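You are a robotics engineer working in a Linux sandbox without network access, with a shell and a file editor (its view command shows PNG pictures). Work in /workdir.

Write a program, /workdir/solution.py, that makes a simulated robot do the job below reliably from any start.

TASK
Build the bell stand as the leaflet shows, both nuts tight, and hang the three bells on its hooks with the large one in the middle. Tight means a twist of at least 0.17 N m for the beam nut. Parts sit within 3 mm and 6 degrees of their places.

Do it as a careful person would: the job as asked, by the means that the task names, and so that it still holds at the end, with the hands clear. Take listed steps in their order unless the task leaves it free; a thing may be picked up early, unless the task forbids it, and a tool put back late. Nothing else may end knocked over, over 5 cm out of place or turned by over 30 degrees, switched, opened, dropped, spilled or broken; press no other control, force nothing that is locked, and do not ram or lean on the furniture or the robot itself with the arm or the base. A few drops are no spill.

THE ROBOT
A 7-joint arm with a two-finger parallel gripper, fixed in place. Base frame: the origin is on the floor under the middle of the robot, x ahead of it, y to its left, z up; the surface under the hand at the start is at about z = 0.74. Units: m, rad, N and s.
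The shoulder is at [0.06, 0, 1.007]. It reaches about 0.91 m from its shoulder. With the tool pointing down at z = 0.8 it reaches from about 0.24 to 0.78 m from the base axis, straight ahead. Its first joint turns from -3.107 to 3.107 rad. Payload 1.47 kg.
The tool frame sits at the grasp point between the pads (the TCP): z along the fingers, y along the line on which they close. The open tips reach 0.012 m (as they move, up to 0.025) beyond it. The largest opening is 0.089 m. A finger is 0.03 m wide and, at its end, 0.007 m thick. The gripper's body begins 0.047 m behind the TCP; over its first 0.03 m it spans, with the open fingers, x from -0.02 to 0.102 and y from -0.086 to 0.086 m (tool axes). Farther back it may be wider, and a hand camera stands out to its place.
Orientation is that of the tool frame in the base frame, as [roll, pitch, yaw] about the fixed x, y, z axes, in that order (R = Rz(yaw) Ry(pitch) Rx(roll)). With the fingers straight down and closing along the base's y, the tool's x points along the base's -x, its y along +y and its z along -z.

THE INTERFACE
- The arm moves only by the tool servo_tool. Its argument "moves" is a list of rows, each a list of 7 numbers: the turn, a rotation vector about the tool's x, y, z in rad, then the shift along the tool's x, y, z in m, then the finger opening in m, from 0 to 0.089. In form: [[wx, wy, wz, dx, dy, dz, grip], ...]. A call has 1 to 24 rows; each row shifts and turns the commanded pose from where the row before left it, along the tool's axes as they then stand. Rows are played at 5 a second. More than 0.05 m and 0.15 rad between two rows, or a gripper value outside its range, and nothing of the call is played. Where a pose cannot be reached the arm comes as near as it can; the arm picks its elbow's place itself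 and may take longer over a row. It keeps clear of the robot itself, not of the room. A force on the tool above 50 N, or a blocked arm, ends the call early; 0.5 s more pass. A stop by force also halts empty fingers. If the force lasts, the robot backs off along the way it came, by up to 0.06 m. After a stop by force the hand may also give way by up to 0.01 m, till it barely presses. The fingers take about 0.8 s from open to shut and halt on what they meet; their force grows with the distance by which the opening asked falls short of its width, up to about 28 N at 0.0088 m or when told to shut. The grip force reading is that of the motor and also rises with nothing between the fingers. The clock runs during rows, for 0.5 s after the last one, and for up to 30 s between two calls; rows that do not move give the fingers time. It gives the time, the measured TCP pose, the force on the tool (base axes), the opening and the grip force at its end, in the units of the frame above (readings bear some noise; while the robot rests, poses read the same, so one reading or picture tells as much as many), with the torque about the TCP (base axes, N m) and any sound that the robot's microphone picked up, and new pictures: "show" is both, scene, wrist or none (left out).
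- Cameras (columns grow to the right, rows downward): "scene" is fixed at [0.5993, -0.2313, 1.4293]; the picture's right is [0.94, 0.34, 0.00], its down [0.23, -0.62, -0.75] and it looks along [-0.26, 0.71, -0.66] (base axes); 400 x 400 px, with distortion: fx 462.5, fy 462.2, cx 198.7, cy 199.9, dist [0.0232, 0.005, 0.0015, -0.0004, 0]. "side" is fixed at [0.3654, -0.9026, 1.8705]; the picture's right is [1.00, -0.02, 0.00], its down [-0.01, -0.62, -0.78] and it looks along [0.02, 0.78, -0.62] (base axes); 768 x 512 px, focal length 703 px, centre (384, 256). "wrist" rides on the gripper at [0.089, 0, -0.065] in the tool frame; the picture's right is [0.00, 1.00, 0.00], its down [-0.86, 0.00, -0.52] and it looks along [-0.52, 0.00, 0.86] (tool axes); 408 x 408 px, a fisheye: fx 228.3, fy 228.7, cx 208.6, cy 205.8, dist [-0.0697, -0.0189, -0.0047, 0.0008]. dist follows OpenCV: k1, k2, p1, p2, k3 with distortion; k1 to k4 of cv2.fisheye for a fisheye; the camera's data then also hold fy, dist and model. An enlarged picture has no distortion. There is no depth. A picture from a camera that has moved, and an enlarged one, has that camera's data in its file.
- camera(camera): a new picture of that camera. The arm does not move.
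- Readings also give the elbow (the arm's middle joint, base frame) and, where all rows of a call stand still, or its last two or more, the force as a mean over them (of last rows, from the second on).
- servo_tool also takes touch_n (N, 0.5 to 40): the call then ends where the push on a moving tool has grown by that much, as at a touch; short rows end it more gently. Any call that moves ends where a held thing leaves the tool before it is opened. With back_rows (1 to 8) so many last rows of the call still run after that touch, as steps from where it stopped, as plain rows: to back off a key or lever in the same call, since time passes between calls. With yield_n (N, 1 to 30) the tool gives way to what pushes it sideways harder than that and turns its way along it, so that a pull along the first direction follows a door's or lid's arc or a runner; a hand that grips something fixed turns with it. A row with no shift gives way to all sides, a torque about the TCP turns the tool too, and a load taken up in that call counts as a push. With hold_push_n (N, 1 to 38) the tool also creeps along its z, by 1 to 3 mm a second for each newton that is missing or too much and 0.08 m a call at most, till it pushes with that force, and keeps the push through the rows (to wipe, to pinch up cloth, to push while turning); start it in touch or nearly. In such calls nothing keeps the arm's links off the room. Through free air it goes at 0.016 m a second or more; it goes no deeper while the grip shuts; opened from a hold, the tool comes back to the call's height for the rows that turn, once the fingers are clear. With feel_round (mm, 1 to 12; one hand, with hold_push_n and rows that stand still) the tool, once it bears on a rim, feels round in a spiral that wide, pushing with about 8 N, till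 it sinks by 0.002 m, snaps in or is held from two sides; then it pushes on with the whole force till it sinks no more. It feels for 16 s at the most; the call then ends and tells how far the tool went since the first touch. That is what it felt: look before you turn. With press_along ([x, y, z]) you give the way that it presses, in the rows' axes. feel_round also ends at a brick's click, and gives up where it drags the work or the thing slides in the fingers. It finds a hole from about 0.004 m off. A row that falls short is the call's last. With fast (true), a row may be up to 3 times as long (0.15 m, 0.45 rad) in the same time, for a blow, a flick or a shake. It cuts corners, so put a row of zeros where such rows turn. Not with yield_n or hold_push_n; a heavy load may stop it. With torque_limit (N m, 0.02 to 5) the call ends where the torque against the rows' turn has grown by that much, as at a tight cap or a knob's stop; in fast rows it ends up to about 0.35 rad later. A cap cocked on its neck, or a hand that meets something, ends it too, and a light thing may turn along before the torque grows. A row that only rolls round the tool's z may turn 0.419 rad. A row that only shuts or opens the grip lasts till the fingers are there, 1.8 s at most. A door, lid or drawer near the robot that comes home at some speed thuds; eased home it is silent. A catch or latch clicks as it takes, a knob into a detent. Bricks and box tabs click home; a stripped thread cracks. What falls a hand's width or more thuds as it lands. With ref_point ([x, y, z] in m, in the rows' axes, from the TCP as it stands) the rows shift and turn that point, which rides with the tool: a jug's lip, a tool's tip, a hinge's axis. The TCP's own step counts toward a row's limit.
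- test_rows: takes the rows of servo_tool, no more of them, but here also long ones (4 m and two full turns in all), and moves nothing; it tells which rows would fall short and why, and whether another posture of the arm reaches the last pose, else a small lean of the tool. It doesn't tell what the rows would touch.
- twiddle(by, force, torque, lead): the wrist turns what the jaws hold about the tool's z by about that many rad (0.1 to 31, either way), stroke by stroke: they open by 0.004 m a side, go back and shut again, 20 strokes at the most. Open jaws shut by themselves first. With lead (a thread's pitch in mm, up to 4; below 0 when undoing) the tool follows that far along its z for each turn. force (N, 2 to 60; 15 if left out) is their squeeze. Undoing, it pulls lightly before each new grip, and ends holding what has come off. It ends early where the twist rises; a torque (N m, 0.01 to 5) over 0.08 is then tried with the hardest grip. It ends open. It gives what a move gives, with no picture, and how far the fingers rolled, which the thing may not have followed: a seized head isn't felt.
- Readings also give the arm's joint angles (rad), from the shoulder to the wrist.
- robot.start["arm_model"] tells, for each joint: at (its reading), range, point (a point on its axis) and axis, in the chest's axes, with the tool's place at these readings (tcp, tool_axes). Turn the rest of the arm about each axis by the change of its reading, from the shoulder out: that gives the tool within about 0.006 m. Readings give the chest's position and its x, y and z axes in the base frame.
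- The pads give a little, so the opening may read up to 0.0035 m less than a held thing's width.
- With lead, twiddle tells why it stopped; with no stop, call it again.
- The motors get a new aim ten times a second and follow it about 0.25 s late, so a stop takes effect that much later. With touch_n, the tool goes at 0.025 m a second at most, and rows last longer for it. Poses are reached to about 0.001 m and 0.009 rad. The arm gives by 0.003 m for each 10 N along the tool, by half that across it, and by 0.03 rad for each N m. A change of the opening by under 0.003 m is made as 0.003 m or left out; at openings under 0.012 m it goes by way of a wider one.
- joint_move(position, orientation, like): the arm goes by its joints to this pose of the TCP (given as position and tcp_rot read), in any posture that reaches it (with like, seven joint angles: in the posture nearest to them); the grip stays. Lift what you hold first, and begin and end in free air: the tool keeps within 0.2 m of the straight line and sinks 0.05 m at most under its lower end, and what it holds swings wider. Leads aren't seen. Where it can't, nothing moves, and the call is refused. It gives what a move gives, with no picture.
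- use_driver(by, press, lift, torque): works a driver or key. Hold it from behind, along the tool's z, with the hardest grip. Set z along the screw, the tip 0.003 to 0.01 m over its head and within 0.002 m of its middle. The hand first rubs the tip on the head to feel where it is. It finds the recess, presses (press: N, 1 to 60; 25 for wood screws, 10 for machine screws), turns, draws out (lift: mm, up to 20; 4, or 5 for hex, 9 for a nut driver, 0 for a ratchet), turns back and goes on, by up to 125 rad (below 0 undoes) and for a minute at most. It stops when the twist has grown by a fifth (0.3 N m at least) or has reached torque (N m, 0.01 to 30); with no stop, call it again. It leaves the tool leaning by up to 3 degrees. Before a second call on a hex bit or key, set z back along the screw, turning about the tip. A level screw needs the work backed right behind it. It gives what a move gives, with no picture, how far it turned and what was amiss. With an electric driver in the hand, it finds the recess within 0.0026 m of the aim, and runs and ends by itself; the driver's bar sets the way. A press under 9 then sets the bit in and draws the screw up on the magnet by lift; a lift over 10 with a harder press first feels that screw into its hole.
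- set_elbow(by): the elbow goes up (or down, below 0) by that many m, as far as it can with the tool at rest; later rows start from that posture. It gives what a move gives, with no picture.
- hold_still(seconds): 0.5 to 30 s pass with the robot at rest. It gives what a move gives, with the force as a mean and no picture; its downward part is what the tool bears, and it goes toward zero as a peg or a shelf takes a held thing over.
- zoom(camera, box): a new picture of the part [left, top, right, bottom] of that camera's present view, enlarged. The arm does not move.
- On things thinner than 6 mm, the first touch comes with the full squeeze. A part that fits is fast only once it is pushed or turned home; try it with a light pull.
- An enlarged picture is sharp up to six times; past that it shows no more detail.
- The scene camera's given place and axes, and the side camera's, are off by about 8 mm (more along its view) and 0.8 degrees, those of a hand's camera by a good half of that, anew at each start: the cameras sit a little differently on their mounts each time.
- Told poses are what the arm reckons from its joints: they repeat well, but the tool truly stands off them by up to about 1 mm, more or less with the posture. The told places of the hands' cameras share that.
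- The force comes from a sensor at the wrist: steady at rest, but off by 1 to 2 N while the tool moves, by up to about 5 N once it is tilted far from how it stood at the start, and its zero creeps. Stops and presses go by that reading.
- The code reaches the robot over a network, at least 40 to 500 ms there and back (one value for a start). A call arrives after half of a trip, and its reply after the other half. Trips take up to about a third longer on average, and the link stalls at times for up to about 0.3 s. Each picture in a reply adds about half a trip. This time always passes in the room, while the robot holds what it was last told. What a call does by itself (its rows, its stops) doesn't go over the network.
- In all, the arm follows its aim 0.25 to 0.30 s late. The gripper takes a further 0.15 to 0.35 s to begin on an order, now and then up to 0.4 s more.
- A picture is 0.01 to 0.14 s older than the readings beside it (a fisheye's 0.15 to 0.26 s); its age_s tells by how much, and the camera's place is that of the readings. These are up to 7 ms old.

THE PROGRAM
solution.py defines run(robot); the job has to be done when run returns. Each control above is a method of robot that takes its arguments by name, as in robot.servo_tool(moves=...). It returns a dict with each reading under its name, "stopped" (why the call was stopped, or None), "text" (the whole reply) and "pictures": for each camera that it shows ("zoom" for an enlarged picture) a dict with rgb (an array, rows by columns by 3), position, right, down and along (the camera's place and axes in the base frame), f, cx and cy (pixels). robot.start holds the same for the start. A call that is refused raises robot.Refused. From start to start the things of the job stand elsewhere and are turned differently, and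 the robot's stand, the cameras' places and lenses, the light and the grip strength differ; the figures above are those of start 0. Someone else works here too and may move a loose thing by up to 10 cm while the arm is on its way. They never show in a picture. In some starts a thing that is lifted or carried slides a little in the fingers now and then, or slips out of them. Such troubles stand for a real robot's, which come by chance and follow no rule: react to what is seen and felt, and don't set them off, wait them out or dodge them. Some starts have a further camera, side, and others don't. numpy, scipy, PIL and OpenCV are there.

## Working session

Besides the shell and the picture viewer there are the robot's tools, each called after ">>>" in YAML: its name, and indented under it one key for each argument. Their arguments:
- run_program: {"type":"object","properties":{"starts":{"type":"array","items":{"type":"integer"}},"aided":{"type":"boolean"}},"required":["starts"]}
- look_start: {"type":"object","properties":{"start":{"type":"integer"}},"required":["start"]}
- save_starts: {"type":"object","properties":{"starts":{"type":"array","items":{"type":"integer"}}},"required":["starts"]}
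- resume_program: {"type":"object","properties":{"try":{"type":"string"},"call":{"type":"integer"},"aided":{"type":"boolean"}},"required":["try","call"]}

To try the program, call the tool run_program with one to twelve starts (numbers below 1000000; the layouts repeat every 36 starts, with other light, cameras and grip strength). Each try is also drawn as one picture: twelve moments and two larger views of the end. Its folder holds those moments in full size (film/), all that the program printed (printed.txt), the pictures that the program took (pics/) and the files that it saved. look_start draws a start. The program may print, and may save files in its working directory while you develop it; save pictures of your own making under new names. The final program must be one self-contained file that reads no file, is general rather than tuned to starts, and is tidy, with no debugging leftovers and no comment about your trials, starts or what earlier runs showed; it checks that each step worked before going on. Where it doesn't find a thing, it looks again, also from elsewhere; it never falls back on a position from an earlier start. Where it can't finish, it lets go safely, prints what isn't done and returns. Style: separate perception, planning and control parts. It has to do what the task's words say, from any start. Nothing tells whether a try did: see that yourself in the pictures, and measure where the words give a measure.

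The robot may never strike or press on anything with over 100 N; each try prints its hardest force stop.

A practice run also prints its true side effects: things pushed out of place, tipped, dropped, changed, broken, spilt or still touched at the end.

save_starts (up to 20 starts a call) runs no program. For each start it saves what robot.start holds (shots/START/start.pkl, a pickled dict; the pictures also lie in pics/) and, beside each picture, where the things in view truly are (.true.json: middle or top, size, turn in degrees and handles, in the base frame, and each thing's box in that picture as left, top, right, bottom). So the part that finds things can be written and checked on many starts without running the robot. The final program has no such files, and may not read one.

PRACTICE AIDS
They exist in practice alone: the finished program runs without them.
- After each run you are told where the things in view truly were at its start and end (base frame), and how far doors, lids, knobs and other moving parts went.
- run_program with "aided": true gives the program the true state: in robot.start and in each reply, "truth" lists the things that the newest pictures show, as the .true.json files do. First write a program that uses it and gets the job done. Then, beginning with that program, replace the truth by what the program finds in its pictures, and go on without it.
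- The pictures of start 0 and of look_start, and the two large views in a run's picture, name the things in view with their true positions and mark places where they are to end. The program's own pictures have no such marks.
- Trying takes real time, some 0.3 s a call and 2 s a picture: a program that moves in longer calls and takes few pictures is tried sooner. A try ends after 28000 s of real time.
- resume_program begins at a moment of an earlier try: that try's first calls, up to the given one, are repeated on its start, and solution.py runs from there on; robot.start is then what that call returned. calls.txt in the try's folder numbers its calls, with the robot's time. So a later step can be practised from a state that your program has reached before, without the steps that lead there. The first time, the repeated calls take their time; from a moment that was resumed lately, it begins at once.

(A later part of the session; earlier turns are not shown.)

```bash
cd /workdir; sed -n 1,340p src/40_planning.py
```

```text
# ======================================================================================
# Planning
# ======================================================================================

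Grasp = namedtuple("Grasp", "grip width opening cost drag")  # grip: the part in the tool frame
Move = namedtuple("Move", "grasp goal seat cost")  # with no seat, the goal is on the table
# Where the shut fingers start, how they go on, and from how high they come down to the start.
Nudge = namedtuple("Nudge", "tool way pressing rise", defaults=[0.0])

BACK_OFF = shift(-0.07 * Z)  # from a grasp to where the hand comes in from and leaves to
LIFT = shift(0.02 * Z)
TRAVEL_ROOM = 15 * MM
LEEWAYS = np.array([6, 4, 2]) * MM  # the gap kept from the leaflet and the wall: as a rule, and in a pinch
CAMERA = np.array([0.089, 0, -0.065])
# From so many degrees of tip a part rights itself when it is let go.
SAFE_TIP = {"pillar": 0, "beam": 36, "nut": 12, "small bell": 24, "large bell": 24}
NUT_OPENING, RING_OPENING = 39 * MM, 40 * MM
NUT_GRIP = shift((fingertip(25 * MM) + 2.5 * MM) * Z) @ spin(np.pi * Y)  # upright, on the tool's axis


def in_steps(postures):
    """The postures after the first, with more between them where a joint has far to go."""
    longest = np.array([1.2, 1, 1, 1, 1.6, 1.6, 2.4])
    return [posture for a, b in zip(postures, postures[1:])
            for posture in np.linspace(a, b, int((np.abs(b - a) / longest).max()) + 2)[1:]]


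def box_gap(points, boxes):
    """The least distance between points and boxes, up to 5 cm; below 0, how deep one is inside."""
    points = points[((points > boxes.min((0, 1)) - 0.05) & (points < boxes.max((0, 1)) + 0.05)).all(1)]
    outside = np.maximum(boxes[:, 0] - points[:, None], points[:, None] - boxes[:, 1])
    gap = np.sqrt((outside.clip(0) ** 2).sum(2).min(initial=0.05 ** 2))
    return gap if gap > 0 else outside.max(2).min()


def table_room(tools, opening, table):
    """For each tool pose, the room to spare between the hand and the table."""
    heights = tools[:, 2, :3] @ hand_points(opening)[:128].T + tools[:, 2, 3:] - table
    return np.minimum(heights[:, :16].min(1) - 1 * MM, heights[:, 96:].min(1) - 5 * MM)


MAP_CELL, MAP_HALF = 5 * MM, 220
MAP = np.moveaxis(np.mgrid[-MAP_HALF:MAP_HALF + 1, -MAP_HALF:MAP_HALF + 1, :1][..., 0], 0, -1) * MAP_CELL


def map_cells(points):
    """The indices of points in a map of the table."""
    cells = np.round(points[..., :2] / MAP_CELL).astype(int).clip(-MAP_HALF, MAP_HALF) + MAP_HALF
    return cells[..., 0], cells[..., 1]


class Room:
    """How much room the robot and its load have, beyond the least gap that each thing needs."""

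    def __init__(self, scene, arm, without=None, leeway=LEEWAYS[0]):
        self.arm, self.leeway = arm, leeway
        self.table, self.leaflet = scene.table, leaflet_solid(scene.leaflet)
        self.leaflet_pose, self.wall, self.ground = scene.leaflet, inverse(scene.wall)[0], scene.ground
        self.stand, self.loose = (
            cKDTree(np.vstack([part.points for part in group if part is not without] + [-Z]))
            for group in (scene.stand(), scene.loose()))

    def heights(self):
        """A map of how high things stand over the table."""
        local = apply(inverse(self.leaflet_pose), MAP)
        under = (np.abs(local[..., 1]) < LEAFLET_WIDTH / 2) & (local[..., 0] < LEAFLET_DEPTH)
        heights = under * np.clip(local[..., 0] / LEAFLET_LEAN, 0, 1) * LEAFLET_HEIGHT
        points = np.vstack([self.stand.data, self.loose.data])
        np.maximum.at(heights, map_cells(points), points[:, 2] - self.table)
        return np.where(MAP @ self.wall[:3] + self.wall[3] > 0, 1.0, heights)

    def inland(self):
        """A map of how far the table is known to reach round each point."""
        return 0.02 - self.ground.distance(MAP + self.table * Z)

    def free_map(self):
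        free = (self.inland > 0) & (self.heights < 1 * MM)
        inside, outside = (cv2.distanceTransform(np.uint8(mask), cv2.DIST_L2, 5) for mask in (free, ~free))
        return (inside - outside) * MAP_CELL

    def free_round(self, points):
        """How far the bare table reaches round each point; below 0, how far off it is."""
        return self.free_map[map_cells(points)]

    def fixtures(self, points, radii=0.0):
        to_wall = -(points @ self.wall[:3] + self.wall[3])
        return (np.minimum(self.leaflet.distance(points), to_wall) - radii).min() - self.leeway

    def for_load(self, points, seating=False):
        trees = [self.loose] if seating else [self.loose, self.stand]
        gap = min(tree.query(points, distance_upper_bound=0.05)[0].min() for tree in trees)
        return min(gap - 4 * MM, self.fixtures(points))

    def along(self, tools, joints, opening, load=None, seating=False, least=-2 * MM):
        """The least room at some tool poses, or the first that is under least.

        The load is points in the tool frame.
        """
        room = table_room(tools, opening, self.table).min()
        if room < least:
            return room
        room, boxes = 0.03, hand_boxes(opening)
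        spheres, radii = self.arm.links(joints)
        for tool, centres in zip(tools, spheres):
            room = min(room, self.fixtures(apply(tool, hand_points(opening))),
                       self.fixtures(centres, radii), (centres[:, 2] - radii).min() - self.table)
            for tree, gap in ((self.stand, 1 * MM), (self.loose, 3 * MM)):
                room = min(room, box_gap(apply(inverse(tool), tree.data), boxes) - gap,
                           (tree.query(centres, distance_upper_bound=0.12)[0] - radii).min() - gap)
            if load is not None:
                room = min(room, self.for_load(apply(tool, load), seating))
            if room < least:
                break
        return room

    def through(self, stops, opening, load=None, seating=False):
        """The least room on straight ways through some tool poses; below 0 if out of reach."""
        tools = np.array(list(straight_way(stops, 15 * MM, 0.12)))
        joints, strain = self.arm.solve(tools)
        if not np.isfinite(strain).all() or np.abs(np.diff(joints, axis=0)).max(initial=0) > 0.5:
            return -1.0
        return self.along(tools, joints, opening, load, seating)


def pad_on(point, bearing, lean, width, depth, aside=0.0):
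    """The tool with a point between its pads, so deep behind their tips and aside along x."""
    return hand_pose(point, bearing, lean) @ shift([-aside, 0, depth - fingertip(width)])


def standing_grasps(part):
    """(tool, width, cost, drag) for a part that stands on its foot."""
    kind, yaw = part.kind, azimuth(part.pose[:3, 0])
    all_round, both_ways = np.arange(0, 360, 15) * DEG, (yaw, yaw + np.pi)
    if kind == "pillar":
        head = apply(part.pose, 0.101 * Z)
        for bearing, lean in itertools.product(all_round, np.array([0, 15, 30, 45, 60]) * DEG):
            yield pad_on(head, bearing, lean, 19 * MM, 25 * MM), 19 * MM, 2 * lean, False
    elif kind == "nut":
        for bearing in all_round:
            yield hand_pose(part.pose[:3, 3], bearing) @ shift(-NUT_GRIP[:3, 3]), 25 * MM, 0, False
        for bearing, lean in itertools.product(all_round, np.array([25, 45]) * DEG):
            tool = hand_pose(part.pose[:3, 3], bearing, lean)
            yield rest_tips(tool, 25 * MM, part.bottom), 25 * MM, 2, False
    elif kind in BELLS:
        ring, depth = apply(part.pose, RING_HEIGHT[kind] * Z), (14 if kind == BELLS[0] else 10) * MM
        for bearing, lean in itertools.product(both_ways, np.array([-20, -10, 10, 20, 35]) * DEG):
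            tool = pad_on(ring, bearing + np.pi / 2, lean, 26 * MM, depth, 2 * MM * np.sign(lean))
            yield tool, 26 * MM, 2 * abs(lean), False
    elif kind == "beam":
        for bearing, lean in itertools.product(both_ways, np.array([0, 15, 30, 45, 55]) * DEG):
            tool = rest_tips(hand_pose(part.pose[:3, 3], bearing, lean), 4 * MM, part.pose[2, 3] + 10.5 * MM)
            yield tool, 4 * MM, 3 * lean, False
            for x in (-85 * MM, 85 * MM):
                tool = hand_pose(apply(part.pose, x * X), bearing, lean)
                yield rest_tips(tool, 18 * MM, part.bottom), 18 * MM, 1 + lean, True
            for x in (-HOOK_SPACING, 0, HOOK_SPACING):
                tool = hand_pose(apply(part.pose, [x, -35 * MM, 0]), bearing + np.pi / 2, lean)
                tool = rest_tips(tool, 5 * MM, part.bottom)
                if box_gap(apply(inverse(tool), part.points), hand_boxes(0.02)) > 4 * MM:  # off the crest
                    yield tool, 5 * MM, 2 + lean + 10 * abs(x), True


def rest_tips(tool, width, floor):
    """Shift a tool so that its pads are over where its TCP was, their tips just above a floor."""
    tips = np.array([(x, 0, fingertip(width)) for x in (-15 * MM, 15 * MM)]) @ tool[:3, :3].T
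    low = tips[tips[:, 2].argmin()]
    anchor = tips.mean(0) + min(1, 2.5 * np.hypot(*tool[:2, 2])) * (low - tips.mean(0))
    return shift([-anchor[0], -anchor[1], floor + 1.5 * MM - tool[2, 3] - low[2]]) @ tool


def between_pads(points, tool, width, rim=0.0):
    """The tool's y of those points that the pads would close on, leaving out a rim of the pads."""
    x, y, z = apply(inverse(tool), points).T
    return y[(np.abs(x) < 15 * MM - rim) & (np.abs(y) < OPEN / 2) & (z < fingertip(width) - rim)]


WAISTS = {"pillar": [(0, 45, 21), (0, 68, 19), (0, 22, 21), (0, 95, 19)],  # y, z and width
          "beam": [(-22, 3, 5)], "nut": [(0, 11, 25)],
          "small bell": [(0, 18, 29)], "large bell": [(0, 22, 38)]}


def lying_grasps(part):
    """(tool, width, cost, drag) for a part on its side: across a waist or a hook, or end to end."""
    axis, points = part.pose[:3, 2], part.points
    toward_foot = azimuth(-axis)
    for rank, (y, z, width) in enumerate(np.array(WAISTS[part.kind]) * MM):
        waist, tip = apply(part.pose, [0, y, z]), fingertip(width)
        floor = max(part.bottom, waist[2] - width / 2 - 3 * MM)
        for way, lean in itertools.product((0, np.pi), np.array([-30, -15, 0, 15, 30, 45, 60]) * DEG):
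            tool = rest_tips(hand_pose(waist, toward_foot + way, lean), width, floor)
            corners = apply(inverse(part.pose) @ tool, [(x * MM, 0, tip) for x in (-15, 15)])
            if tool[:3, 2] @ axis < -0.1 and part.kind != "beam":  # keep the fingertips off its foot
                tool = shift(max(2 * MM - corners[:, 2].min(), 0) * unit(axis * (1, 1, 0))) @ tool
            for along in np.outer([0, 3, 6, 9], MM * unit(axis * (1, 1, 0))):  # and off its flare
                moved = shift(along) @ tool
                if (apply(inverse(moved), [waist, waist + 5.5 * MM * axis])[:, 2].min() < tip - 2 * MM
                        and np.ptp(between_pads(points, moved, width, -1 * MM)) < width + 4 * MM):
                    yield moved, width + 2 * MM * along.any(), 1.5 * rank + abs(lean), False
                    break
    if part.kind == "nut":
        for way, skew, lean in itertools.product((-90, 90), (0, -20, 20), (0, 20, 35, 50)):
            tool = hand_pose(part.centre, toward_foot + (way + skew) * DEG, lean * DEG)
            yield rest_tips(tool, 34 * MM, part.bottom), 34 * MM, 2 + (lean + 4 * abs(skew)) * DEG, True


def rough_grasps(part, step=15, leans=(-32, -18, 0, 20, 40, 55, 68)):
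    """(tool, width, cost, drag) round the middle of a part from any side, to get it into the open."""
    points, middle = part.points, apply(part.pose, part.shape.points.mean(0))
    bearings, leans = np.arange(0, 360, step) * DEG, np.array(leans) * DEG
    for bearing, lean, rise in itertools.product(bearings, leans, (0, 12 * MM)):
        tool = hand_pose(middle + 4 * MM * np.sin(lean) * heading(bearing), bearing, lean)
        lowered = rest_tips(tool, 0.03, part.bottom + rise)
        whole, inner = (between_pads(points, lowered, 0.03, rim) for rim in (0, 3 * MM))
        if len(inner) and np.ptp(inner) > (width := np.ptp(whole)) - 2 * MM and width < 0.07:
            tool = rest_tips(tool @ shift((whole.min() + width / 2) * Y), width, part.bottom + rise)
            yield from ((tool, width, 60 * width + abs(lean) + drag, drag) for drag in (False, True))


def fine_grasps(part):
    """Rough grasps at closely spaced angles, for where there is hardly any room."""
    return rough_grasps(part, 4, (-25, -10, 10, 30, 40, 47, 53, 58, 63))


def leverage(part, way):
    """The spots at which a part can be pushed one way, and what share of the push its points follow.

    The beam can also be swung round by an end.
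    """
    local = part.shape.points[::3]
    yield part.points.mean(0), np.ones((len(local), 1))
    if part.kind == "beam" and abs(part.pose[:3, 0] @ way) < 0.6:
        for end in (-1, 1):
            yield apply(part.pose, end * 90 * MM * X), (end * local[:, :1] + 50 * MM) / (140 * MM)


def pushes(part, spot, way):
    """Nudges with a fingertip behind a spot of a part, the hand upright, leaning or on its side."""
    points, ahead, boxes = part.points[::3], unit(way), hand_boxes(0.0)
    tips = box_corners(boxes[[0, 5]]).reshape(-1, 3)
    tips = tips[tips[:, 2] > fingertip(0) - 1 * MM]
    low, high = (bound(boxes[[0, 1, 5, 6]], axis=(0, 1)) for bound in (np.min, np.max))
    attitudes = [spin(lean * DEG * Y) for lean in (0, -30, 30, 45, 60)]
    attitudes += [spin(lean * DEG * Y) @ spin(roll * DEG * Z) for lean in (35, 55) for roll in (90, -90)]
    for turn, attitude, rise in itertools.product(range(0, 360, 30), attitudes, (0, 12 * MM)):
        tool = hand_pose(spot, azimuth(way) + turn * DEG) @ attitude
        corners = apply(tool, tips)
        lowest = corners[corners[:, 2] < corners[:, 2].min() + 1 * MM].mean(0)
        tool = shift([*(spot - lowest)[:2], part.bottom + rise + 3 * MM - lowest[2]]) @ tool
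        swept = apply(inverse(tool), points + np.arange(60, 0, -3)[:, None, None] * MM * ahead)
        gaps = np.maximum(low - swept, swept - high).max(2).min(1)
        behind = 60 * MM - 3 * MM * np.argmax(gaps < 3 * MM) + 3 * MM
        tool = shift(-behind * ahead) @ tool
        if gaps.min() < -2 * MM and box_gap(apply(inverse(tool), points), boxes) > 2 * MM:
            yield Nudge(tool, way + 3 * MM * ahead, False)


def rolls(part, way):
    """Nudges that roll a lying part under the fingertips, which it crosses at half their speed."""
    distance, axis = np.linalg.norm(way), part.pose[:3, 2]
    if part.upright or distance > 0.021 or abs(axis @ way) > 0.1 * distance:
        return
    for along, turn in itertools.product(np.array([0, -0.3, 0.3]) * part.shape.radius, (0, np.pi)):
        tool = hand_pose(part.centre + along * axis - (distance - 11 * MM) * unit(way), azimuth(way) + turn)
        under = np.abs(apply(inverse(tool), part.points)[:, :2]) < (15 * MM, 7 * MM)
        tool[2, 3] = part.points[under.all(1), 2].max(initial=0) + fingertip(0) + 3 * MM
        yield Nudge(tool, 2 * way, True)


class Planner:
    """Finds the moves that bring a part to its seat, and ways for the arm between them."""

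    def __init__(self, scene, arm):
        self.scene, self.arm = scene, arm
        self.attempt = None  # the tool pose that is being tried
        self.shunned = deque(maxlen=8)  # the latest of those that led nowhere
        self.pinch = 0  # which of the leeways is kept
        self.random = np.random.default_rng(0)

    def room(self, without=None):
        return Room(self.scene, self.arm, without, LEEWAYS[self.pinch])

    def ask_less(self):
        """Allow smaller gaps, or else what has failed before. Returns whether that allows more."""
        self.pinch = (self.pinch + 1) % len(LEEWAYS)
        more = bool(self.pinch or self.shunned)
        if not self.pinch:
            self.shunned.clear()
        return more

    def shun_attempt(self):
        if self.attempt is not None:
            self.shunned.append(self.attempt)
        self.attempt = None

    def solve(self, tools):
        """Postures and costs for tool poses. One failure makes a pose dearer, two rule it out."""
        postures, strains = self.arm.solve(tools)
        failures = [sum(near(shunned, tool, 0.02, 20 * DEG) for shunned in self.shunned) for tool in tools]
        return postures, strains + np.take([0, 1.5, np.inf], np.array(failures, int), mode="clip")

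    def next_move(self, parts, seats, joints):
        """The part to take next and the first move of its shortest route to a seat, or None.

        Parts near the stand are taken sooner, which clears the way for the others.
        """
        def effort(part, move):
            return move.cost + 10 * np.linalg.norm(part.centre - self.scene.first("base").centre)

        for count in (1, 2, 3):
            found = []
            for part in parts:
                fitting = [seat for seat in seats if seat.kind == part.kind]
                if move := self.route(part, self.grasps(part, joints), fitting, count, self.room(part)):
                    found.append((part, move))
            if found:
                return min(found, key=lambda entry: effort(*entry))
        for part in parts:
            family = fine_grasps if self.pinch else rough_grasps
            grasps = self.grasps(part, joints) + self.grasps(part, joints, family)
            if move := self.route(part, grasps, [], 3, self.room(part)):
                return part, move
        return None

    def onward(self, grasp, seats, direct):
        """The best move for the held part as it lies in the hand; if not direct, to the table."""
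        part, room = self.scene.held, self.room()
        for count, ahead in [(1, seats)] * direct + [(2, seats), (3, seats), (2, []), (3, [])]:
            move = self.route(part, [grasp], ahead, count, room)
            if move:
                return move
        raise Trouble(f"no place was found for the {part.kind}")

    def grasps(self, part, joints=None, family=None):
        """The grasps on a part that are in reach, the easiest first."""
        options = list((family or (standing_grasps if part.upright else lying_grasps))(part))
        postures, strains = self.solve([option[0] for option in options])
        if joints is not None:
```

```bash
cd /workdir; sed -n 341,670p src/40_planning.py
```

```text
            strains += 0.4 * np.abs(postures - joints).max(1)
        play = 2 * (LEEWAYS[self.pinch] + 1 * MM)
        grasps = [Grasp(inverse(tool) @ part.pose, width, round(width + play, 3), cost + strain, drag)
                  for (tool, width, cost, drag), strain in zip(options, strains) if strain < np.inf]
        return sorted(grasps, key=lambda grasp: grasp.cost)

    def route(self, part, grasps, seats, count, room, wanted=4):
        """The first move of a route of so many moves to one of the seats, or None."""
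        moves, looks_ahead = [], 60 if wanted > 1 else 6
        for grasp in grasps:
            if len(moves) == wanted or looks_ahead <= 0 or any(move.cost < grasp.cost for move in moves):
                break
            if count == 1:
                options = self.seat_moves(part, grasp, seats, room)
                if not options:
                    continue
            elif (rest := self.rest_for(part, grasp, count == 2, not seats)) is None:
                continue
            spare = 0.03 if part is self.scene.held else self.pick_room(part, grasp, room)
            if spare < 0:
                continue
            for move in (options if count == 1 else self.table_moves(part, grasp, rest, room))[:30]:
                least = min(spare, self.place_room(part, move, room))
                if least < 0:
                    continue
                cost = move.cost + 1.5 * max(1 - least / (12 * MM), 0)
                if count > 1 and seats:
                    there, looks_ahead = Part(part.kind, self.at_rest(move.goal)), looks_ahead - 1
                    later = self.route(there, self.grasps(there), seats, count - 1, room, 1)
                    if later is None and looks_ahead > 0:
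                        continue
                    if later is None:
                        break
                    cost += later.cost
                moves.append(move._replace(cost=cost))
                break
        return min(moves, key=lambda move: move.cost, default=None)

    def at_rest(self, pose):
        """Where a part settles that is let go on the table."""
        if pose[2, 2] < np.cos(40 * DEG):
            return pose
        return frame(tipped(pose, 0)[:3, :3], [*pose[:2, 3], self.scene.table])

    def ranked(self, grasp, goals, seats, costs):
        """Moves to those goals that are in reach, the cheapest first."""
        costs = grasp.cost + np.array(costs) + self.solve(np.array(goals) @ inverse(grasp.grip))[1]
        return [Move(grasp, goals[k], seats[k], costs[k]) for k in np.argsort(costs) if costs[k] < np.inf]

    def seat_moves(self, part, grasp, seats, room):
        """Moves to the seats, in each way that the part fits them."""
        coaxial = (grasp.grip[2, 2] < -np.cos(4 * DEG) and np.linalg.norm(grasp.grip[:2, 3]) < 3 * MM
                   and grasp.width > 23 * MM)
        from_above, by_crest = grasp.grip[2, 2] < -np.cos(52 * DEG), abs(grasp.grip[1, 1]) > 0.9
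        suits = {"nut": coaxial, "pillar": from_above, "beam": by_crest}.get(part.kind, True)
        if grasp.drag or not suits or not seats:
            return []
        turns = np.arange(0, 360, 15 if part.kind in ("pillar", "nut") else 180) * DEG
        options = [(self.scene.seat_pose(seat) @ spin(turn * Z), seat) for seat in seats for turn in turns]
        goals, seats = zip(*options)
        costs = [self.hook_cost(goal, room) if part.kind == "beam" else 0.0 for goal in goals]
        return self.ranked(grasp, goals, seats, costs)

    def hook_cost(self, beam, room):
        """How hard it will be to get at the hooks of a beam that is put on this way round."""
        stops = [hand_pose(apply(beam, ring + x * X), azimuth(beam[:3, 1]) + way, lean)
                 for x in (-HOOK_SPACING, HOOK_SPACING) for way, lean in ((0, 0.2), (np.pi, -0.2))
                 for ring in RING_PATH[[0, -1]]]
        strains = self.arm.solve(stops)[1]
        cramped = [room.fixtures(apply(stop, hand_points(0.04))) < 0.02 for stop in stops]
        worst = (strains + 3 * np.array(cramped)).reshape(2, 2, 2).max(2).min(1).max()
        return 2 * min(worst, 10) + 0.5 * (beam[:3, 1] @ self.scene.leaflet[:3, 0] < 0)

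    def rest_for(self, part, grasp, stand_up, anyhow):
        """The pose over the origin in which a grasp can set a part down, or None.

        If that has to be done anyhow, it may stay askew or be let go a little above the table.
        """
        start, as_it_is = part.pose, [part.tip]
        if part.tip > 170 * DEG and part is not self.scene.held:  # on its head, it has to be laid down
            tool = start @ inverse(grasp.grip)
            start, as_it_is = spin(-np.sign(tool[2, 0]) * 20 * DEG * tool[:3, 1]) @ start, []
        if grasp.drag:
            tips = as_it_is if part.upright or not stand_up else []
        elif stand_up or part.upright:
            tips = np.arange(0, SAFE_TIP[part.kind] + 1, 12) * DEG
        else:
            tips = [part.shape.tips[1]] + as_it_is * anyhow
        for tip in tips:
            rest = Part(part.kind, tipped(start, tip))
            pose = shift([*-rest.centre[:2], self.scene.table - rest.bottom]) @ rest.pose
            lack = -min(table_room((pose @ inverse(grasp.grip))[None], opening, self.scene.table)[0]
                        for opening in (round(grasp.width, 3), grasp.opening))
            if lack < 0.03 * anyhow:
                return shift(max(lack + 0.1 * MM, 0) * Z) @ pose
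        return None

    def table_moves(self, part, grasp, rest, room):
        """Moves that set a part down on the bare table: for each turn, to a few spots."""
        steps = np.arange(-14, 15) * 0.025
        spots = part.centre * (1, 1, 0) + np.array(list(itertools.product(steps, steps, [0])))
        spots = spots[room.free_round(spots) > 0.02]
        reach = np.linalg.norm((spots - self.arm.shoulder)[:, :2], axis=1)
        spot_costs = (np.linalg.norm((spots - part.centre)[:, :2], axis=1) * (8 if grasp.drag else 3)
                      + 15 * np.maximum(np.abs(reach - 0.53) - 0.11, 0))
        rested = Part(part.kind, rest)
        askew = min(abs(rested.tip - tip) for tip in part.shape.tips[:2])
        rest_cost = (askew > 2 * DEG) * (1 + 2 * askew) + 100 * (rested.bottom - self.scene.table)
        goals, costs = [], []
        for turn in (np.arange(-60, 61, 15) if grasp.drag else np.arange(-180, 180, 30)) * DEG:
            turned = spin(turn * Z) @ rest
            free = room.free_round(spots[:, None] + apply(turned, part.shape.points[::12])).min(1)
            total = np.where(free > 0.014, spot_costs + 2.5 * np.maximum(1 - free / 0.07, 0), np.inf)
            for _ in range(4):
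                if total.min(initial=np.inf) < np.inf:
                    best = total.argmin()
                    goals.append(shift(spots[best]) @ turned)
                    costs.append(total[best] + rest_cost + 0.15 * abs(turn))
                    total += 1.5 * (np.linalg.norm(spots - spots[best], axis=1) < 0.1)
                    total[best] = np.inf
        return self.ranked(grasp, goals, [None] * len(goals), costs) if goals else []

    def pick_room(self, part, grasp, room):
        """The least room while the hand comes in to a grasp and lifts the part."""
        if box_gap(apply(grasp.grip, part.shape.points), hand_boxes(grasp.opening)) < 1 * MM:
            return -1.0
        tool = part.pose @ inverse(grasp.grip)
        return room.through([tool @ BACK_OFF, tool] + ([] if grasp.drag else [LIFT @ tool]), grasp.opening)

    def way_to_goal(self, part, move):
        """The tool's poses on the last stretch of a move."""
        tool = move.goal @ inverse(move.grasp.grip)
        if move.grasp.drag:
            start = shift(1 * MM * Z) @ part.pose @ inverse(move.grasp.grip)
            return [start, shift((start[2, 3] - tool[2, 3]) * Z) @ tool, tool]
        if move.seat:
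            return [shift(offset) @ tool for offset in self.scene.way_in(move.seat)]
        return [LIFT @ tool, tool]

    def place_room(self, part, move, room):
        """The least room while the part goes to its goal and the hand leaves it."""
        grasp, stops = move.grasp, self.way_to_goal(part, move)
        load = apply(grasp.grip, part.shape.points[::3])
        width, least = round(grasp.width, 3), np.inf
        if grasp.drag:  # the part may touch something where it starts
            share = min(0.03 / (np.linalg.norm(stops[1][:3, 3] - stops[0][:3, 3]) + 1e-6), 1)
            start, stops[0] = stops[0], blend(*stops[:2], share)
            least = room.through([start, stops[0]], width)
        least = min(least, room.through(stops, width, load, move.seat is not None))
        if least >= 0:
            least = min(least, room.through([stops[-1], stops[-1] @ BACK_OFF], grasp.opening))
        return least

    def shoves(self, part, room):
        """(spot, way) for the pushes that bring a part into the open or nearer, the best first."""
        def ease(points):
            reach = np.linalg.norm((points - self.arm.shoulder)[:, :2], axis=1).min()
            return min(room.free_round(points).mean(), 0.08) - max(reach - 0.7, 0)

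        points, options = part.points[::3] + 5 * MM * Z, []
        least = min(room.for_load(points), 0) - 1 * MM
        for way in map(heading, azimuth(part.pose[:3, 2]) + np.arange(0, 360, 30) * DEG):
            for spot, shares in leverage(part, way):
                for distance in np.arange(1, 10) * 10 * MM:
                    moved = points + shares * distance * way
                    if room.for_load(moved) < least:
                        break
                    if (gain := ease(moved) - ease(points)) > 2 * MM:
                        options.append((gain - 0.1 * distance, spot, distance * way))
        return [option[1:] for option in sorted(options, key=lambda option: -option[0])]

    def nudge(self, part):
        """How the shut fingers can bring a part further into the open, or None."""
        room, with_part = self.room(part), self.room()
        for spot, way in self.shoves(part, room):
            nudges = [*pushes(part, spot, way), *rolls(part, way)]
            ends = [shift(share * nudge.way) @ nudge.tool for share in (0, 1) for nudge in nudges]
            postures, strains = self.solve(ends) if nudges else ([], np.zeros(0))
            costs = strains.reshape(2, -1).sum(0)
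            for k in np.argsort(costs)[:np.isfinite(costs).sum()]:
                start, end = stops = np.array(ends[k::len(nudges)])
                if room.along(stops, postures[k::len(nudges)], 0.0) < 0:
                    continue
                for rise in (np.ptp(part.points[:, 2]), 0):
                    above = shift(rise * Z) @ start
                    if (room.through([above @ BACK_OFF, above, start, end], 0.0) > 0
                            and with_part.through([above @ BACK_OFF, above, start], 0.0) > -1.5 * MM):
                        return nudges[k]._replace(rise=rise)
        return None

    def grasp_in_seat(self, part, joints):
        """The tool's pose round the ring of a hanging bell, or in line with a nut on its rod."""
        room = self.room(part)
        grasps = [grasp for grasp in self.grasps(part, joints)
                  if part.kind in BELLS or grasp.grip[2, 2] < -np.cos(2 * DEG)]
        for least, grasp in itertools.product((0, -2 * MM), grasps):
            if self.pick_room(part, grasp, room) > least:
                return part.pose @ inverse(grasp.grip)
        raise Trouble(f"the {part.seat.name} is out of reach")

    def viewpoints(self, point, distance, joints):
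        """Poses high over the table from which the camera looks at a point, the nearest first."""
        scene, room = self.scene, self.room()
        sight = spin(-22 * DEG * Y)[:3, 2]
        tools = np.array([hand_pose(point, bearing * DEG, lean * DEG) @ shift(-distance * sight - CAMERA)
                          for bearing in range(0, 360, 30) for lean in (-12, 5, 22, 40)])
        sights = tools[:, :3, :3] @ sight
        too_low = np.clip(0.15 - table_room(tools, OPEN, scene.table), 0, None)
        tools[:, :3, 3] += sights * (too_low / sights[:, 2])[:, None]
        postures, strains = self.arm.solve(tools)
        costs = strains + np.abs(postures - joints).max(1)
        return [tools[k] for k in np.argsort(costs) if costs[k] < np.inf
                and all(room.along(tools[[k]], postures[[k]], opening) >= TRAVEL_ROOM
                        for opening in (OPEN, OPEN / 2, 0.0))
                and not room.leaflet.hides(apply(tools[k], CAMERA), point[None])[0]]

    def load(self):
        scene = self.scene
        return apply(scene.grip, scene.held.shape.points[::3]) if scene.held else None

    def low_way(self, start, goal, opening):
        """Tool poses that carry the load low over the table and well inside its edge, or None.

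        The hand has made its turn before the last third of the way, where it may have to rise.
        """
        scene, room, load = self.scene, self.room(), self.load()
        (first, last), strains = self.arm.solve([start, goal])
        if not np.isfinite(strains).all():
            return None
        shares = np.linspace(0, 1, 40)
        tools = self.arm.forward(first + np.outer(np.minimum(1.5 * shares, 1), last - first))[0]
        centre = apply(scene.grip, scene.held.shape.centre)
        tools[:, :3, 3] = -tools[:, :3, :3] @ centre
        cloud = np.array([apply(tool, np.vstack([load, hand_points(opening)])) for tool in tools])
        foot = cloud[:, :len(load), 2].min(1)
        wrists = tools[:, :3, 3] - 0.22 * tools[:, :3, 2] - self.arm.shoulder
        relief = cv2.dilate(1.07 * room.heights, cv2.getStructuringElement(cv2.MORPH_ELLIPSE, (7, 7)))
        a, b = apply(start, centre), apply(goal, centre)

        def course(vias):
            route = np.column_stack([np.interp(3 * shares, range(4), [a[k], *vias[:, k], b[k]])
                                     for k in range(3)])
            needs = (relief[map_cells(cloud + route[:, None])] - cloud[..., 2]).max(1)
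            route[:, 2] = scene.table + 12 * MM + maximum_filter1d(needs, 3)
            return np.vstack([a, route, b])

        def risk(vias):
            route = course(vias)
            steps, route = np.linalg.norm(np.diff(route, axis=0), axis=1) + 1 * MM, route[1:-1]
            fall = route[:, 2] + foot - scene.table
            edge = np.clip(1 - room.inland[map_cells(route)] / 0.1, 0, None)
            cramped = np.clip(1 - room.free_round(route) / 0.05, 0, None)
            beyond = np.clip(np.abs(np.linalg.norm(route + wrists, axis=1) - 0.49) - 0.19, 0, None)
            return (steps[1:] + steps[:-1]) @ (1 + fall / 0.02 * (1 + 2 * edge + cramped) + 200 * beyond)

        random, vias, options = np.random.default_rng(0), np.linspace(a, b, 4)[1:3], []
        for spread in (0.0, 0.12, 0.06, 0.03):
            tries = vias + spread * random.normal(size=(100 if spread else 1, 2, 3))
            vias = min([vias, *tries], key=risk)
            options.insert(0, vias)
        for vias in options:
            stops = [start]
            for point, tool in zip(course(vias)[1:-1], tools):
                if not near(stops[-1], shift(point) @ tool, 12 * MM, 0.07):
                    stops.append(shift(point) @ tool)
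            stops.append(goal)
            if min(room.through(stops[:2], opening), room.through(stops[1:], opening, load)) > -1 * MM:
                return stops[1:]
        return None

    def escapes(self, joints):
        """Chains of postures that lead from one up and away from the table."""
        tool = self.arm.forward(joints[None])[0][0]
        inward, raised = unit((self.arm.shoulder - tool[:3, 3]) * (1, 1, 0)), []
        for rise in (0.06, 0.12, 0.18):
            postures, strains = self.arm.solve([shift(rise * (Z + slope * inward)) @ tool
                                                for slope in (0, 0.4, 0.8, -0.4)])
            raised += list(postures[strains < np.inf][:1])
        home = self.arm.home_near(joints)
        chains = [[]] + [[posture] for posture in raised] + [[(joints + home) / 2], [home]]
        return chains + [[posture, home] for posture in raised[-1:]]

    def wriggle(self, joints, is_clear):
        """A chain of postures out of a tight place, by the highest of some random steps that is clear."""
        random, arm, chain = self.random, self.arm, [joints]
        while len(chain) < 8 and not is_clear([chain[-1], arm.home_near(joints)]):
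            steps = random.normal(size=(60, 7)) * random.uniform(0.03, 0.25, (60, 1)) * (arm.HIGH > 1)
            tries = np.clip(chain[-1] + steps, arm.LOW, arm.HIGH)
            tries = tries[np.argsort(-table_room(arm.forward(tries)[0], OPEN, self.scene.table))]
            chain.append(next((posture for posture in tries if is_clear([chain[-1], posture])), chain[-1]))
        return chain + [arm.home_near(joints)]

    def path(self, joints, tool, opening):
        """The postures through which joint moves take the tool clear to a pose."""
        postures, strains = self.arm.solve([tool])
        if strains[0] == np.inf:
            raise NoWay("a pose is out of reach")
        room, load, goal = self.room(), self.load(), postures[0]

        def room_at(postures, least=-1.0):
            tools = self.arm.forward(postures)[0]
            sinks = tools[:, 2, 3].min() < tools[[0, -1], 2, 3].min() - 0.03
            return -1.0 if sinks else room.along(tools, postures, opening, load, least=least)

        @functools.lru_cache(None)
        def room_between(a, b):
            count = int(np.abs(np.subtract(a, b)) @ (30, 35, 15, 25, 12, 12, 6)) + 2
            return room_at(np.linspace(a, b, count), min(most, 0))

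        def is_clear(stops, need=3 * MM):
            return all(room_between(tuple(a), tuple(b)) >= min(need, most) for a, b in zip(stops, stops[1:]))

        most = min(room_at(joints[None]), room_at(goal[None])) - 2 * MM
        options = sorted(([joints, *out, *back[::-1], goal]
                          for out, back in itertools.product(self.escapes(joints), self.escapes(goal))),
                         key=lambda stops: np.abs(np.diff(stops, axis=0)).sum() + len(stops))
        for need, stops in itertools.product([TRAVEL_ROOM, 8 * MM, 3 * MM], options):
            if is_clear(stops, need):
                return in_steps(stops)
        stops = self.wriggle(joints, is_clear) + self.wriggle(goal, is_clear)[::-1]
        if not is_clear(stops):
            raise NoWay("no clear path was found")
        return in_steps(stops)
```

```bash
cd /workdir; cat src/50_control.py; sed -n 1,270p src/60_job.py
```

```text
# ======================================================================================
# Control
# ======================================================================================

class Hand:
    """Moves the tool and the fingers, and keeps their latest readings."""

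    def __init__(self, robot, arm):
        self.robot, self.arm, self.reading = robot, arm, robot.start
        self.order, self.opening = self.told_pose, OPEN  # what the arm and the fingers were last told
        self.settled = True

    @property
    def told_pose(self):
        return frame(Rotation.from_euler("xyz", self.reading["tcp_rot"]).as_matrix(),
                     self.reading["position"])

    @property
    def pose(self):
        return self.arm.amend(self.told_pose, self.joints)

    @property
    def aim(self):
        """The pose at which the arm is trying to hold the tool."""
        return self.arm.amend(self.order, self.joints)

    @property
    def joints(self):
        return np.array(self.reading["joint angles"])

    @property
    def width(self):
        return self.reading["gripper_width"]

    @property
    def empty(self):
        return self.opening > 0 or self.width < 1.5 * MM

    def call(self, control, **arguments):
        """Run one of the robot's controls. Returns whether it went to its end."""
        try:
            self.reading = getattr(self.robot, control)(**arguments)
        except self.robot.Refused as refusal:
            raise NoWay(f"{control} was refused: {refusal}") from None
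        self.settled = control == "hold_still"
        if self.reading["stopped"] or "hold_push_n" in arguments or control == "twiddle":
            self.order = self.told_pose
        return not self.reading["stopped"]

    def settle(self):
        if not self.settled:
            self.call("hold_still", seconds=0.5)

    def line(self, stops, pace=0.02, **guard):
        """Go straight from stop to stop, by pace a row. Returns whether nothing ended that early."""
        stops = [self.arm.amend(stop, self.joints, -1) for stop in stops]
        poses = list(straight_way([self.order, *stops], pace, min(6 * pace, 0.14)))
        steps = [inverse(a) @ b for a, b in zip(poses, poses[1:])]
        rows = [[*Rotation.from_matrix(step[:3, :3]).as_rotvec().tolist(), *step[:3, 3].tolist(),
                 self.opening] for step in steps]
        for first in range(0, len(rows), 24):
            self.order = poses[min(first + 24, len(rows))]
            if not self.call("servo_tool", moves=rows[first:first + 24], **guard):
                return False
        return True

    def go(self, stops, pace=0.02):
        """Go straight from stop to stop through free air."""
        if not self.line(stops, pace):
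            raise Trouble(f"the arm stopped: {self.reading['stopped']}")

    def feel(self, stops, force=4.0):
        """Go slowly through some stops. Returns whether that was done with no touch."""
        return self.line(stops, 5 * MM, touch_n=force)

    def feel_round(self, reach):
        """Press what is held down lightly, and circle till its hole has found the rod."""
        self.call("servo_tool", moves=[[0, 0, 0, 0, 0, 0, self.opening]] * 3, hold_push_n=8.0,
                  feel_round=reach / MM, press_along=(-self.pose[2, :3]).tolist())

    def trim(self, tool, points):
        """Take out what the arm misses a pose by sideways, as it shows at some points of the tool."""
        for _ in range(2):
            self.settle()
            misses = apply(tool, points) - apply(self.pose, points)
            if np.linalg.norm(misses[:, :2], axis=1).max() < 0.6 * MM:
                break
            self.go([blend(self.aim, tool @ inverse(self.pose) @ self.aim, 0.7)])

    def swing(self, tool, joints):
        """Go by the joints to a pose, in the given posture."""
        tool = self.arm.amend(tool, joints, -1)
        orientation = Rotation.from_matrix(tool[:3, :3]).as_euler("xyz")
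        if not self.call("joint_move", position=tool[:3, 3].tolist(),
                         orientation=orientation.tolist(), like=joints.tolist()):
            raise Trouble(f"the arm stopped: {self.reading['stopped']}")
        self.order = tool

    def fingers(self, opening):
        if opening != self.opening:
            self.opening = float(opening)
            self.call("servo_tool", moves=[[0, 0, 0, 0, 0, 0, self.opening]] * 3)

    def screw(self, angle, torque, pitch=0.0):
        """Turn what is between the fingers, stroke by stroke, up to an angle or a torque.

        With a pitch the hand follows the thread; without one it grips as hard as it can.
        Returns whether the torque was reached.
        """
        manner = {"lead": pitch / MM} if pitch else {"force": 60.0}
        while angle > 0.2:
            free = self.call("twiddle", by=float(min(angle, 30)), torque=torque, **manner)
            self.opening = self.width
            if not free and ("twist" in self.reading["stopped"] or "too hard" in self.reading["stopped"]):
                return True
            if not free:
                raise Trouble(f"the turning stopped: {self.reading['stopped']}")
            angle -= max(self.reading["fingers rolled"], 1.0)
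        return False
# ======================================================================================
# The job
# ======================================================================================

MOST_STEPS, MOST_SETBACKS = 200, 15  # in all, and since a part last went into its seat
MOST_TRIES, MOST_DOUBTS = 2, 3
SNUG, FULL_TWIST = 0.08, 0.35  # N m
PROOF_TWISTS = (0.21, 0.2, 0.19, 0.18, 0.18)  # N m; a weak grip passes a lower one, but after more strokes
SLID = 1.5 * MM  # a change of the fingers' opening that tells of a part sliding between them


class Job:
    """Goes through the leaflet's steps, and checks each before it begins the next."""

    def __init__(self, robot):
        self.scene, self.arm = Scene(), Arm(robot.start)
        self.hand = Hand(robot, self.arm)
        self.eyes, self.planner = Eyes(robot, self.hand, self.scene), Planner(self.scene, self.arm)
        self.move = None  # what is being done with the part in the hand
        self.tries = 0  # how often it has been offered to its seat
        self.doubts = 0  # how often a part could not be made out in the hand, since the last was seated
        self.stand_lost = False  # whether the stand did not show where it was expected
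        self.way_out = []  # poses that lead from a tight place back to free air

    # ---- getting about

    def travel(self, tool, opening=OPEN):
        """Take the empty hand to a pose in free air on a clear path; it arrives so far open."""
        hand = self.hand
        hand.fingers(min(opening, hand.opening))
        self.follow(self.planner.path(hand.joints, tool, round(hand.width, 3)), tool)
        hand.fingers(opening)

    def haul(self, tool):
        """Take the hand and its load to a pose in free air, low over the table if that can be done.

        Returns whether the load stayed put between the fingers; the hand halts where it does not.
        """
        hand, width = self.hand, self.hand.width
        stops = self.planner.low_way(hand.aim, tool, round(width, 3))
        if stops is None:
            self.follow(self.planner.path(hand.joints, tool, round(width, 3)), tool)
            return True
        for first in range(0, len(stops), 6):
            hand.go(stops[first:first + 6])
            if abs(hand.width - width) > SLID:
                return False
            self.mind_elbow()
        return True

    def mind_elbow(self):
        """Swing the elbow back, with the tool at rest, if it has drifted toward the robot's mast."""
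        hand, tool = self.hand, self.hand.aim
        postures, strains = self.arm.solve([tool])
        if hand.joints[0] > 1.55 and strains[0] < np.inf:
            steps = int(abs(hand.joints[2] - postures[0, 2]) / 0.2) + 1
            with contextlib.suppress(NoWay):
                for joints in np.linspace(hand.joints, postures[0], steps + 1)[1:]:
                    hand.swing(tool, joints)

    def follow(self, postures, tool):
        """Go through some postures by the joints; where that is refused, the same way by the tool."""
        for pose, joints in zip([*self.arm.forward(np.array(postures))[0][:-1], tool], postures):
            try:
                self.hand.swing(pose, joints)
            except NoWay:
                self.hand.go([*self.arm.forward(np.linspace(self.hand.joints, joints, 12))[0][1:-1], pose])

    def lookouts(self, bearings):
        """Go from pose to pose high over the table, for a wide view on each bearing."""
        for bearing in np.array(bearings) * DEG:
            tool = hand_pose(self.arm.shoulder + 0.47 * heading(bearing) + 0.075 * Z, bearing, 28 * DEG)
            with contextlib.suppress(NoWay):
                if self.scene.leaflet is None:
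                    self.follow(in_steps([self.hand.joints, self.arm.solve([tool])[0][0]]), tool)
                else:
                    self.travel(tool)
                yield

    def looks_at(self, point, count, distance=0.3):
        """Go to poses from which the camera sees a point, each from another side."""
        options, chosen = self.planner.viewpoints(point, distance, self.hand.joints), []
        while options and len(chosen) < count:
            novelty = [min((np.linalg.norm(turn_between(tool, other) * (2, 2, 1)) for other in chosen),
                           default=0) for tool in options]
            tool = options.pop(np.argmax(novelty))
            with contextlib.suppress(NoWay):
                self.travel(tool)
                chosen.append(tool)
                yield

    # ---- finding the things

    def survey(self):
        """Find the leaflet and the base, calibrate the camera on the base, and find the parts."""
        hand, eyes, scene = self.hand, self.eyes, self.scene
        if scene.leaflet is None:
            hand.go([shift(max(scene.table + 0.35 - hand.pose[2, 3], 0) * Z) @ hand.pose], 0.04)
        views = []
        for bearings in ([85, 55, 25, -5], [-30, 10, 40, 70, 100]):
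            views += [eyes.view() for _ in self.lookouts(bearings)]
            if eyes.size_up(views):
                break
        else:
            raise NotFound("the leaflet or the base was not found")
        base = scene.first("base")
        closer = [eyes.view(base.points[::10], 0.02) for _ in self.looks_at(base.centre - 0.03 * Z, 6, 0.33)]
        if not eyes.calibrate(closer):
            raise Trouble("the camera could not be calibrated")
        scene.leaflet = find_leaflet(views, scene.table)
        scene.wall = find_wall(views, scene.leaflet)
        self.search()
        scene.mark_ground()

    def search(self):
        """Look for missing parts: where they were last seen, over the whole table, at odd places."""
        scene, odd_places = self.scene, []
        while scene.last_seen:
            self.hunt(*scene.last_seen.popitem())
        for _ in self.lookouts([-5, 25, 55, 85, 100, 70, 40, 10, -30] if scene.missing() else []):
            odd_places += self.eyes.scan()
            if not scene.missing():
                return
        places = [apply(scene.first("base").pose, [x, 0, 0.05]) for x in (-0.08, 0.08)]
        for place in odd_places:
            if all(np.linalg.norm((place - other)[:2]) > 0.1 for other in places):
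                places.insert(-2, place)
        for place, kind in itertools.product(places[-6:], scene.missing()):
            self.hunt(kind, place)

    def hunt(self, kind, place):
        """Look round a place for a missing part, which may lean on another or be in a seat."""
        scene, part = self.scene, Part(kind, shift(place))
        if kind in scene.missing() and self.examine(part, place):
            part.seat = next((seat for seat in scene.open_seats()
                              if seat.kind == kind and scene.is_seated(part.pose, seat)), None)
            scene.parts.append(part)

    def examine(self, part, place):
        """Measure a part from several sides, first widely round a place. Returns whether it is there."""
        below = np.array([*place[:2], self.scene.table])
        region = [place] + [below + 0.11 * heading(bearing * DEG) for bearing in range(0, 360, 45)]
        views = [self.eyes.view(np.array(region), part.shape.radius / 2)
                 for _ in self.looks_at((place + 3 * below) / 4, 4, 0.28 + part.shape.radius / 2)]
        if self.eyes.examine(views, part, place, 0.13) < 0.55:
            return False
        views = [self.eyes.view(part.centre[None], part.shape.radius + 0.015)
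                 for _ in self.looks_at(part.centre, 4, 0.2 + part.shape.radius)]
        return self.eyes.examine(views, part, part.centre, 0.02) > 0.64

    def find_stand(self):
        """Look for the stand round where it was."""
        stand = self.scene.whole_stand()
        if not self.examine(stand, stand.centre):
            raise NotFound("the stand was not found")
        reversed_ends = stand.pose[:3, 0] @ self.scene.first("base").pose[:3, 0] < 0
        self.scene.move_base(stand.pose @ spin(np.pi * reversed_ends * Z))
        self.stand_lost = False

    def find_again(self, part, search):
        """Measure where a part rests that the hand has just left, or look round for it."""
        if not self.eyes.locate(part, search):
            self.scene.lose(part)
            self.eyes.scan()

    # ---- taking a part

    def fetch(self):
        """Take up the next part, or move it to where it can be taken."""
        scene, planner = self.scene, self.planner
        seats = scene.open_seats()
        parts = [part for part in scene.loose() if part.kind in {seat.kind for seat in seats}]
        if not parts:
            missing = scene.missing()
            self.search()
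            if scene.missing() == missing and seats[0].kind not in {part.kind for part in scene.loose()}:
                raise NotFound(f"no {seats[0].kind} was found")
            return
        plan = planner.next_move(parts, seats, self.hand.joints)
        if plan is None:
            return self.nudge(parts)
        part, self.move = plan
        grasp = self.move.grasp
        if (self.come_to(part, part.pose @ inverse(grasp.grip), grasp.opening)
                and planner.pick_room(part, grasp, planner.room(part)) > -1 * MM):
            self.pick(part, grasp)
            if self.move.seat is None:  # so that no detour is made again and again
                planner.shun_attempt()
            if grasp.drag:
                self.slide(part)

    def come_to(self, part, tool, opening):
        """Bring the hand before a pose at a part. Returns whether the part is still as it was."""
        scene, before, known = self.scene, part.pose, len(self.scene.parts)
        self.planner.attempt = tool
        self.travel(tool @ BACK_OFF, opening)
        self.eyes.scan()
        if part in scene.parts:
            plain = self.eyes.locate(part, needed=0.8) and (part.lies_plainly or not scene.by_plate(part))
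            if not plain and not part.examined:
                scene.lose(part)
        return (part in scene.parts and len(scene.parts) >= known
                and near(before, part.pose, 12 * MM, 15 * DEG))

    def nudge(self, parts):
        """Push or roll a part out that is too close to something, or too far off, for a grasp."""
        hand, scene = self.hand, self.scene
        part, nudge = next(((part, nudge) for part in parts if (nudge := self.planner.nudge(part))),
                           (parts[0], None))
        if nudge is None and self.planner.ask_less():
            return
        if nudge is None:
            scene.lose(part)
            raise NotFound(f"no way was found to move the {part.kind}")
        before, raised = part.centre, shift(nudge.rise * Z)
        if not self.come_to(part, raised @ nudge.tool, 0.0):
            return
        self.planner.attempt = nudge.tool
        start = shift(part.centre - before) @ nudge.tool
        part.pose = shift(nudge.way / 2) @ part.pose
        scene.lose(part)
        self.reach_in(raised @ start)
        self.way_out.insert(0, raised @ start)
        if nudge.pressing:
            hand.feel([shift(-6 * MM * Z) @ start], 2.0)
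            hand.line([shift(nudge.way) @ hand.aim], 3 * MM, hold_push_n=4.0)
            self.way_out = [hand.pose @ BACK_OFF]
        else:
            hand.feel([start], 3.0)
            self.way_out.insert(0, hand.aim)
            hand.line([shift(nudge.way) @ hand.aim], 3 * MM, touch_n=6.0)
        self.back_out()

    def reach_in(self, tool):
        """Bring the open fingers gently round something."""
        self.way_out = [tool @ BACK_OFF]
        self.hand.go([tool @ blend(np.eye(4), BACK_OFF, 0.65)])
        if not self.hand.feel([tool]):
            raise Trouble("the fingers met something on their way in")

    def pick(self, part, grasp):
        hand, scene = self.hand, self.scene
        part.examined = False
        self.reach_in(part.pose @ inverse(grasp.grip))
        hand.fingers(0.0)
        if hand.empty or not (grasp.drag or -6 * MM < hand.width - grasp.width < 3 * MM):
            raise Trouble(f"the fingers missed the {part.kind}")
        self.move = self.move._replace(grasp=grasp._replace(width=hand.width))
        scene.held, scene.grip, self.tries = part, grasp.grip, 0
        self.way_out = [LIFT @ hand.aim]

    def let_go(self, opening):
        """Open the fingers and back the hand off."""
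        hand, scene = self.hand, self.scene
        if scene.held:
            scene.held.pose, scene.held = hand.pose @ scene.grip, None
        hand.fingers(opening)
        self.way_out, self.planner.pinch = [hand.aim @ BACK_OFF], 0
        self.back_out()

    def back_out(self):
        """Leave a tight place, unless something has a firm hold on the hand."""
        stops, self.way_out = self.way_out, []
        if stops and not self.hand.feel(stops, 12.0) and "force" in self.hand.reading["stopped"]:
            self.way_out = stops[-1:]
            raise Trouble("the hand was held back")

    def slide(self, part):
        *level, down = self.planner.way_to_goal(part, self.move)
        if self.hand.feel(level, 10.0):
```

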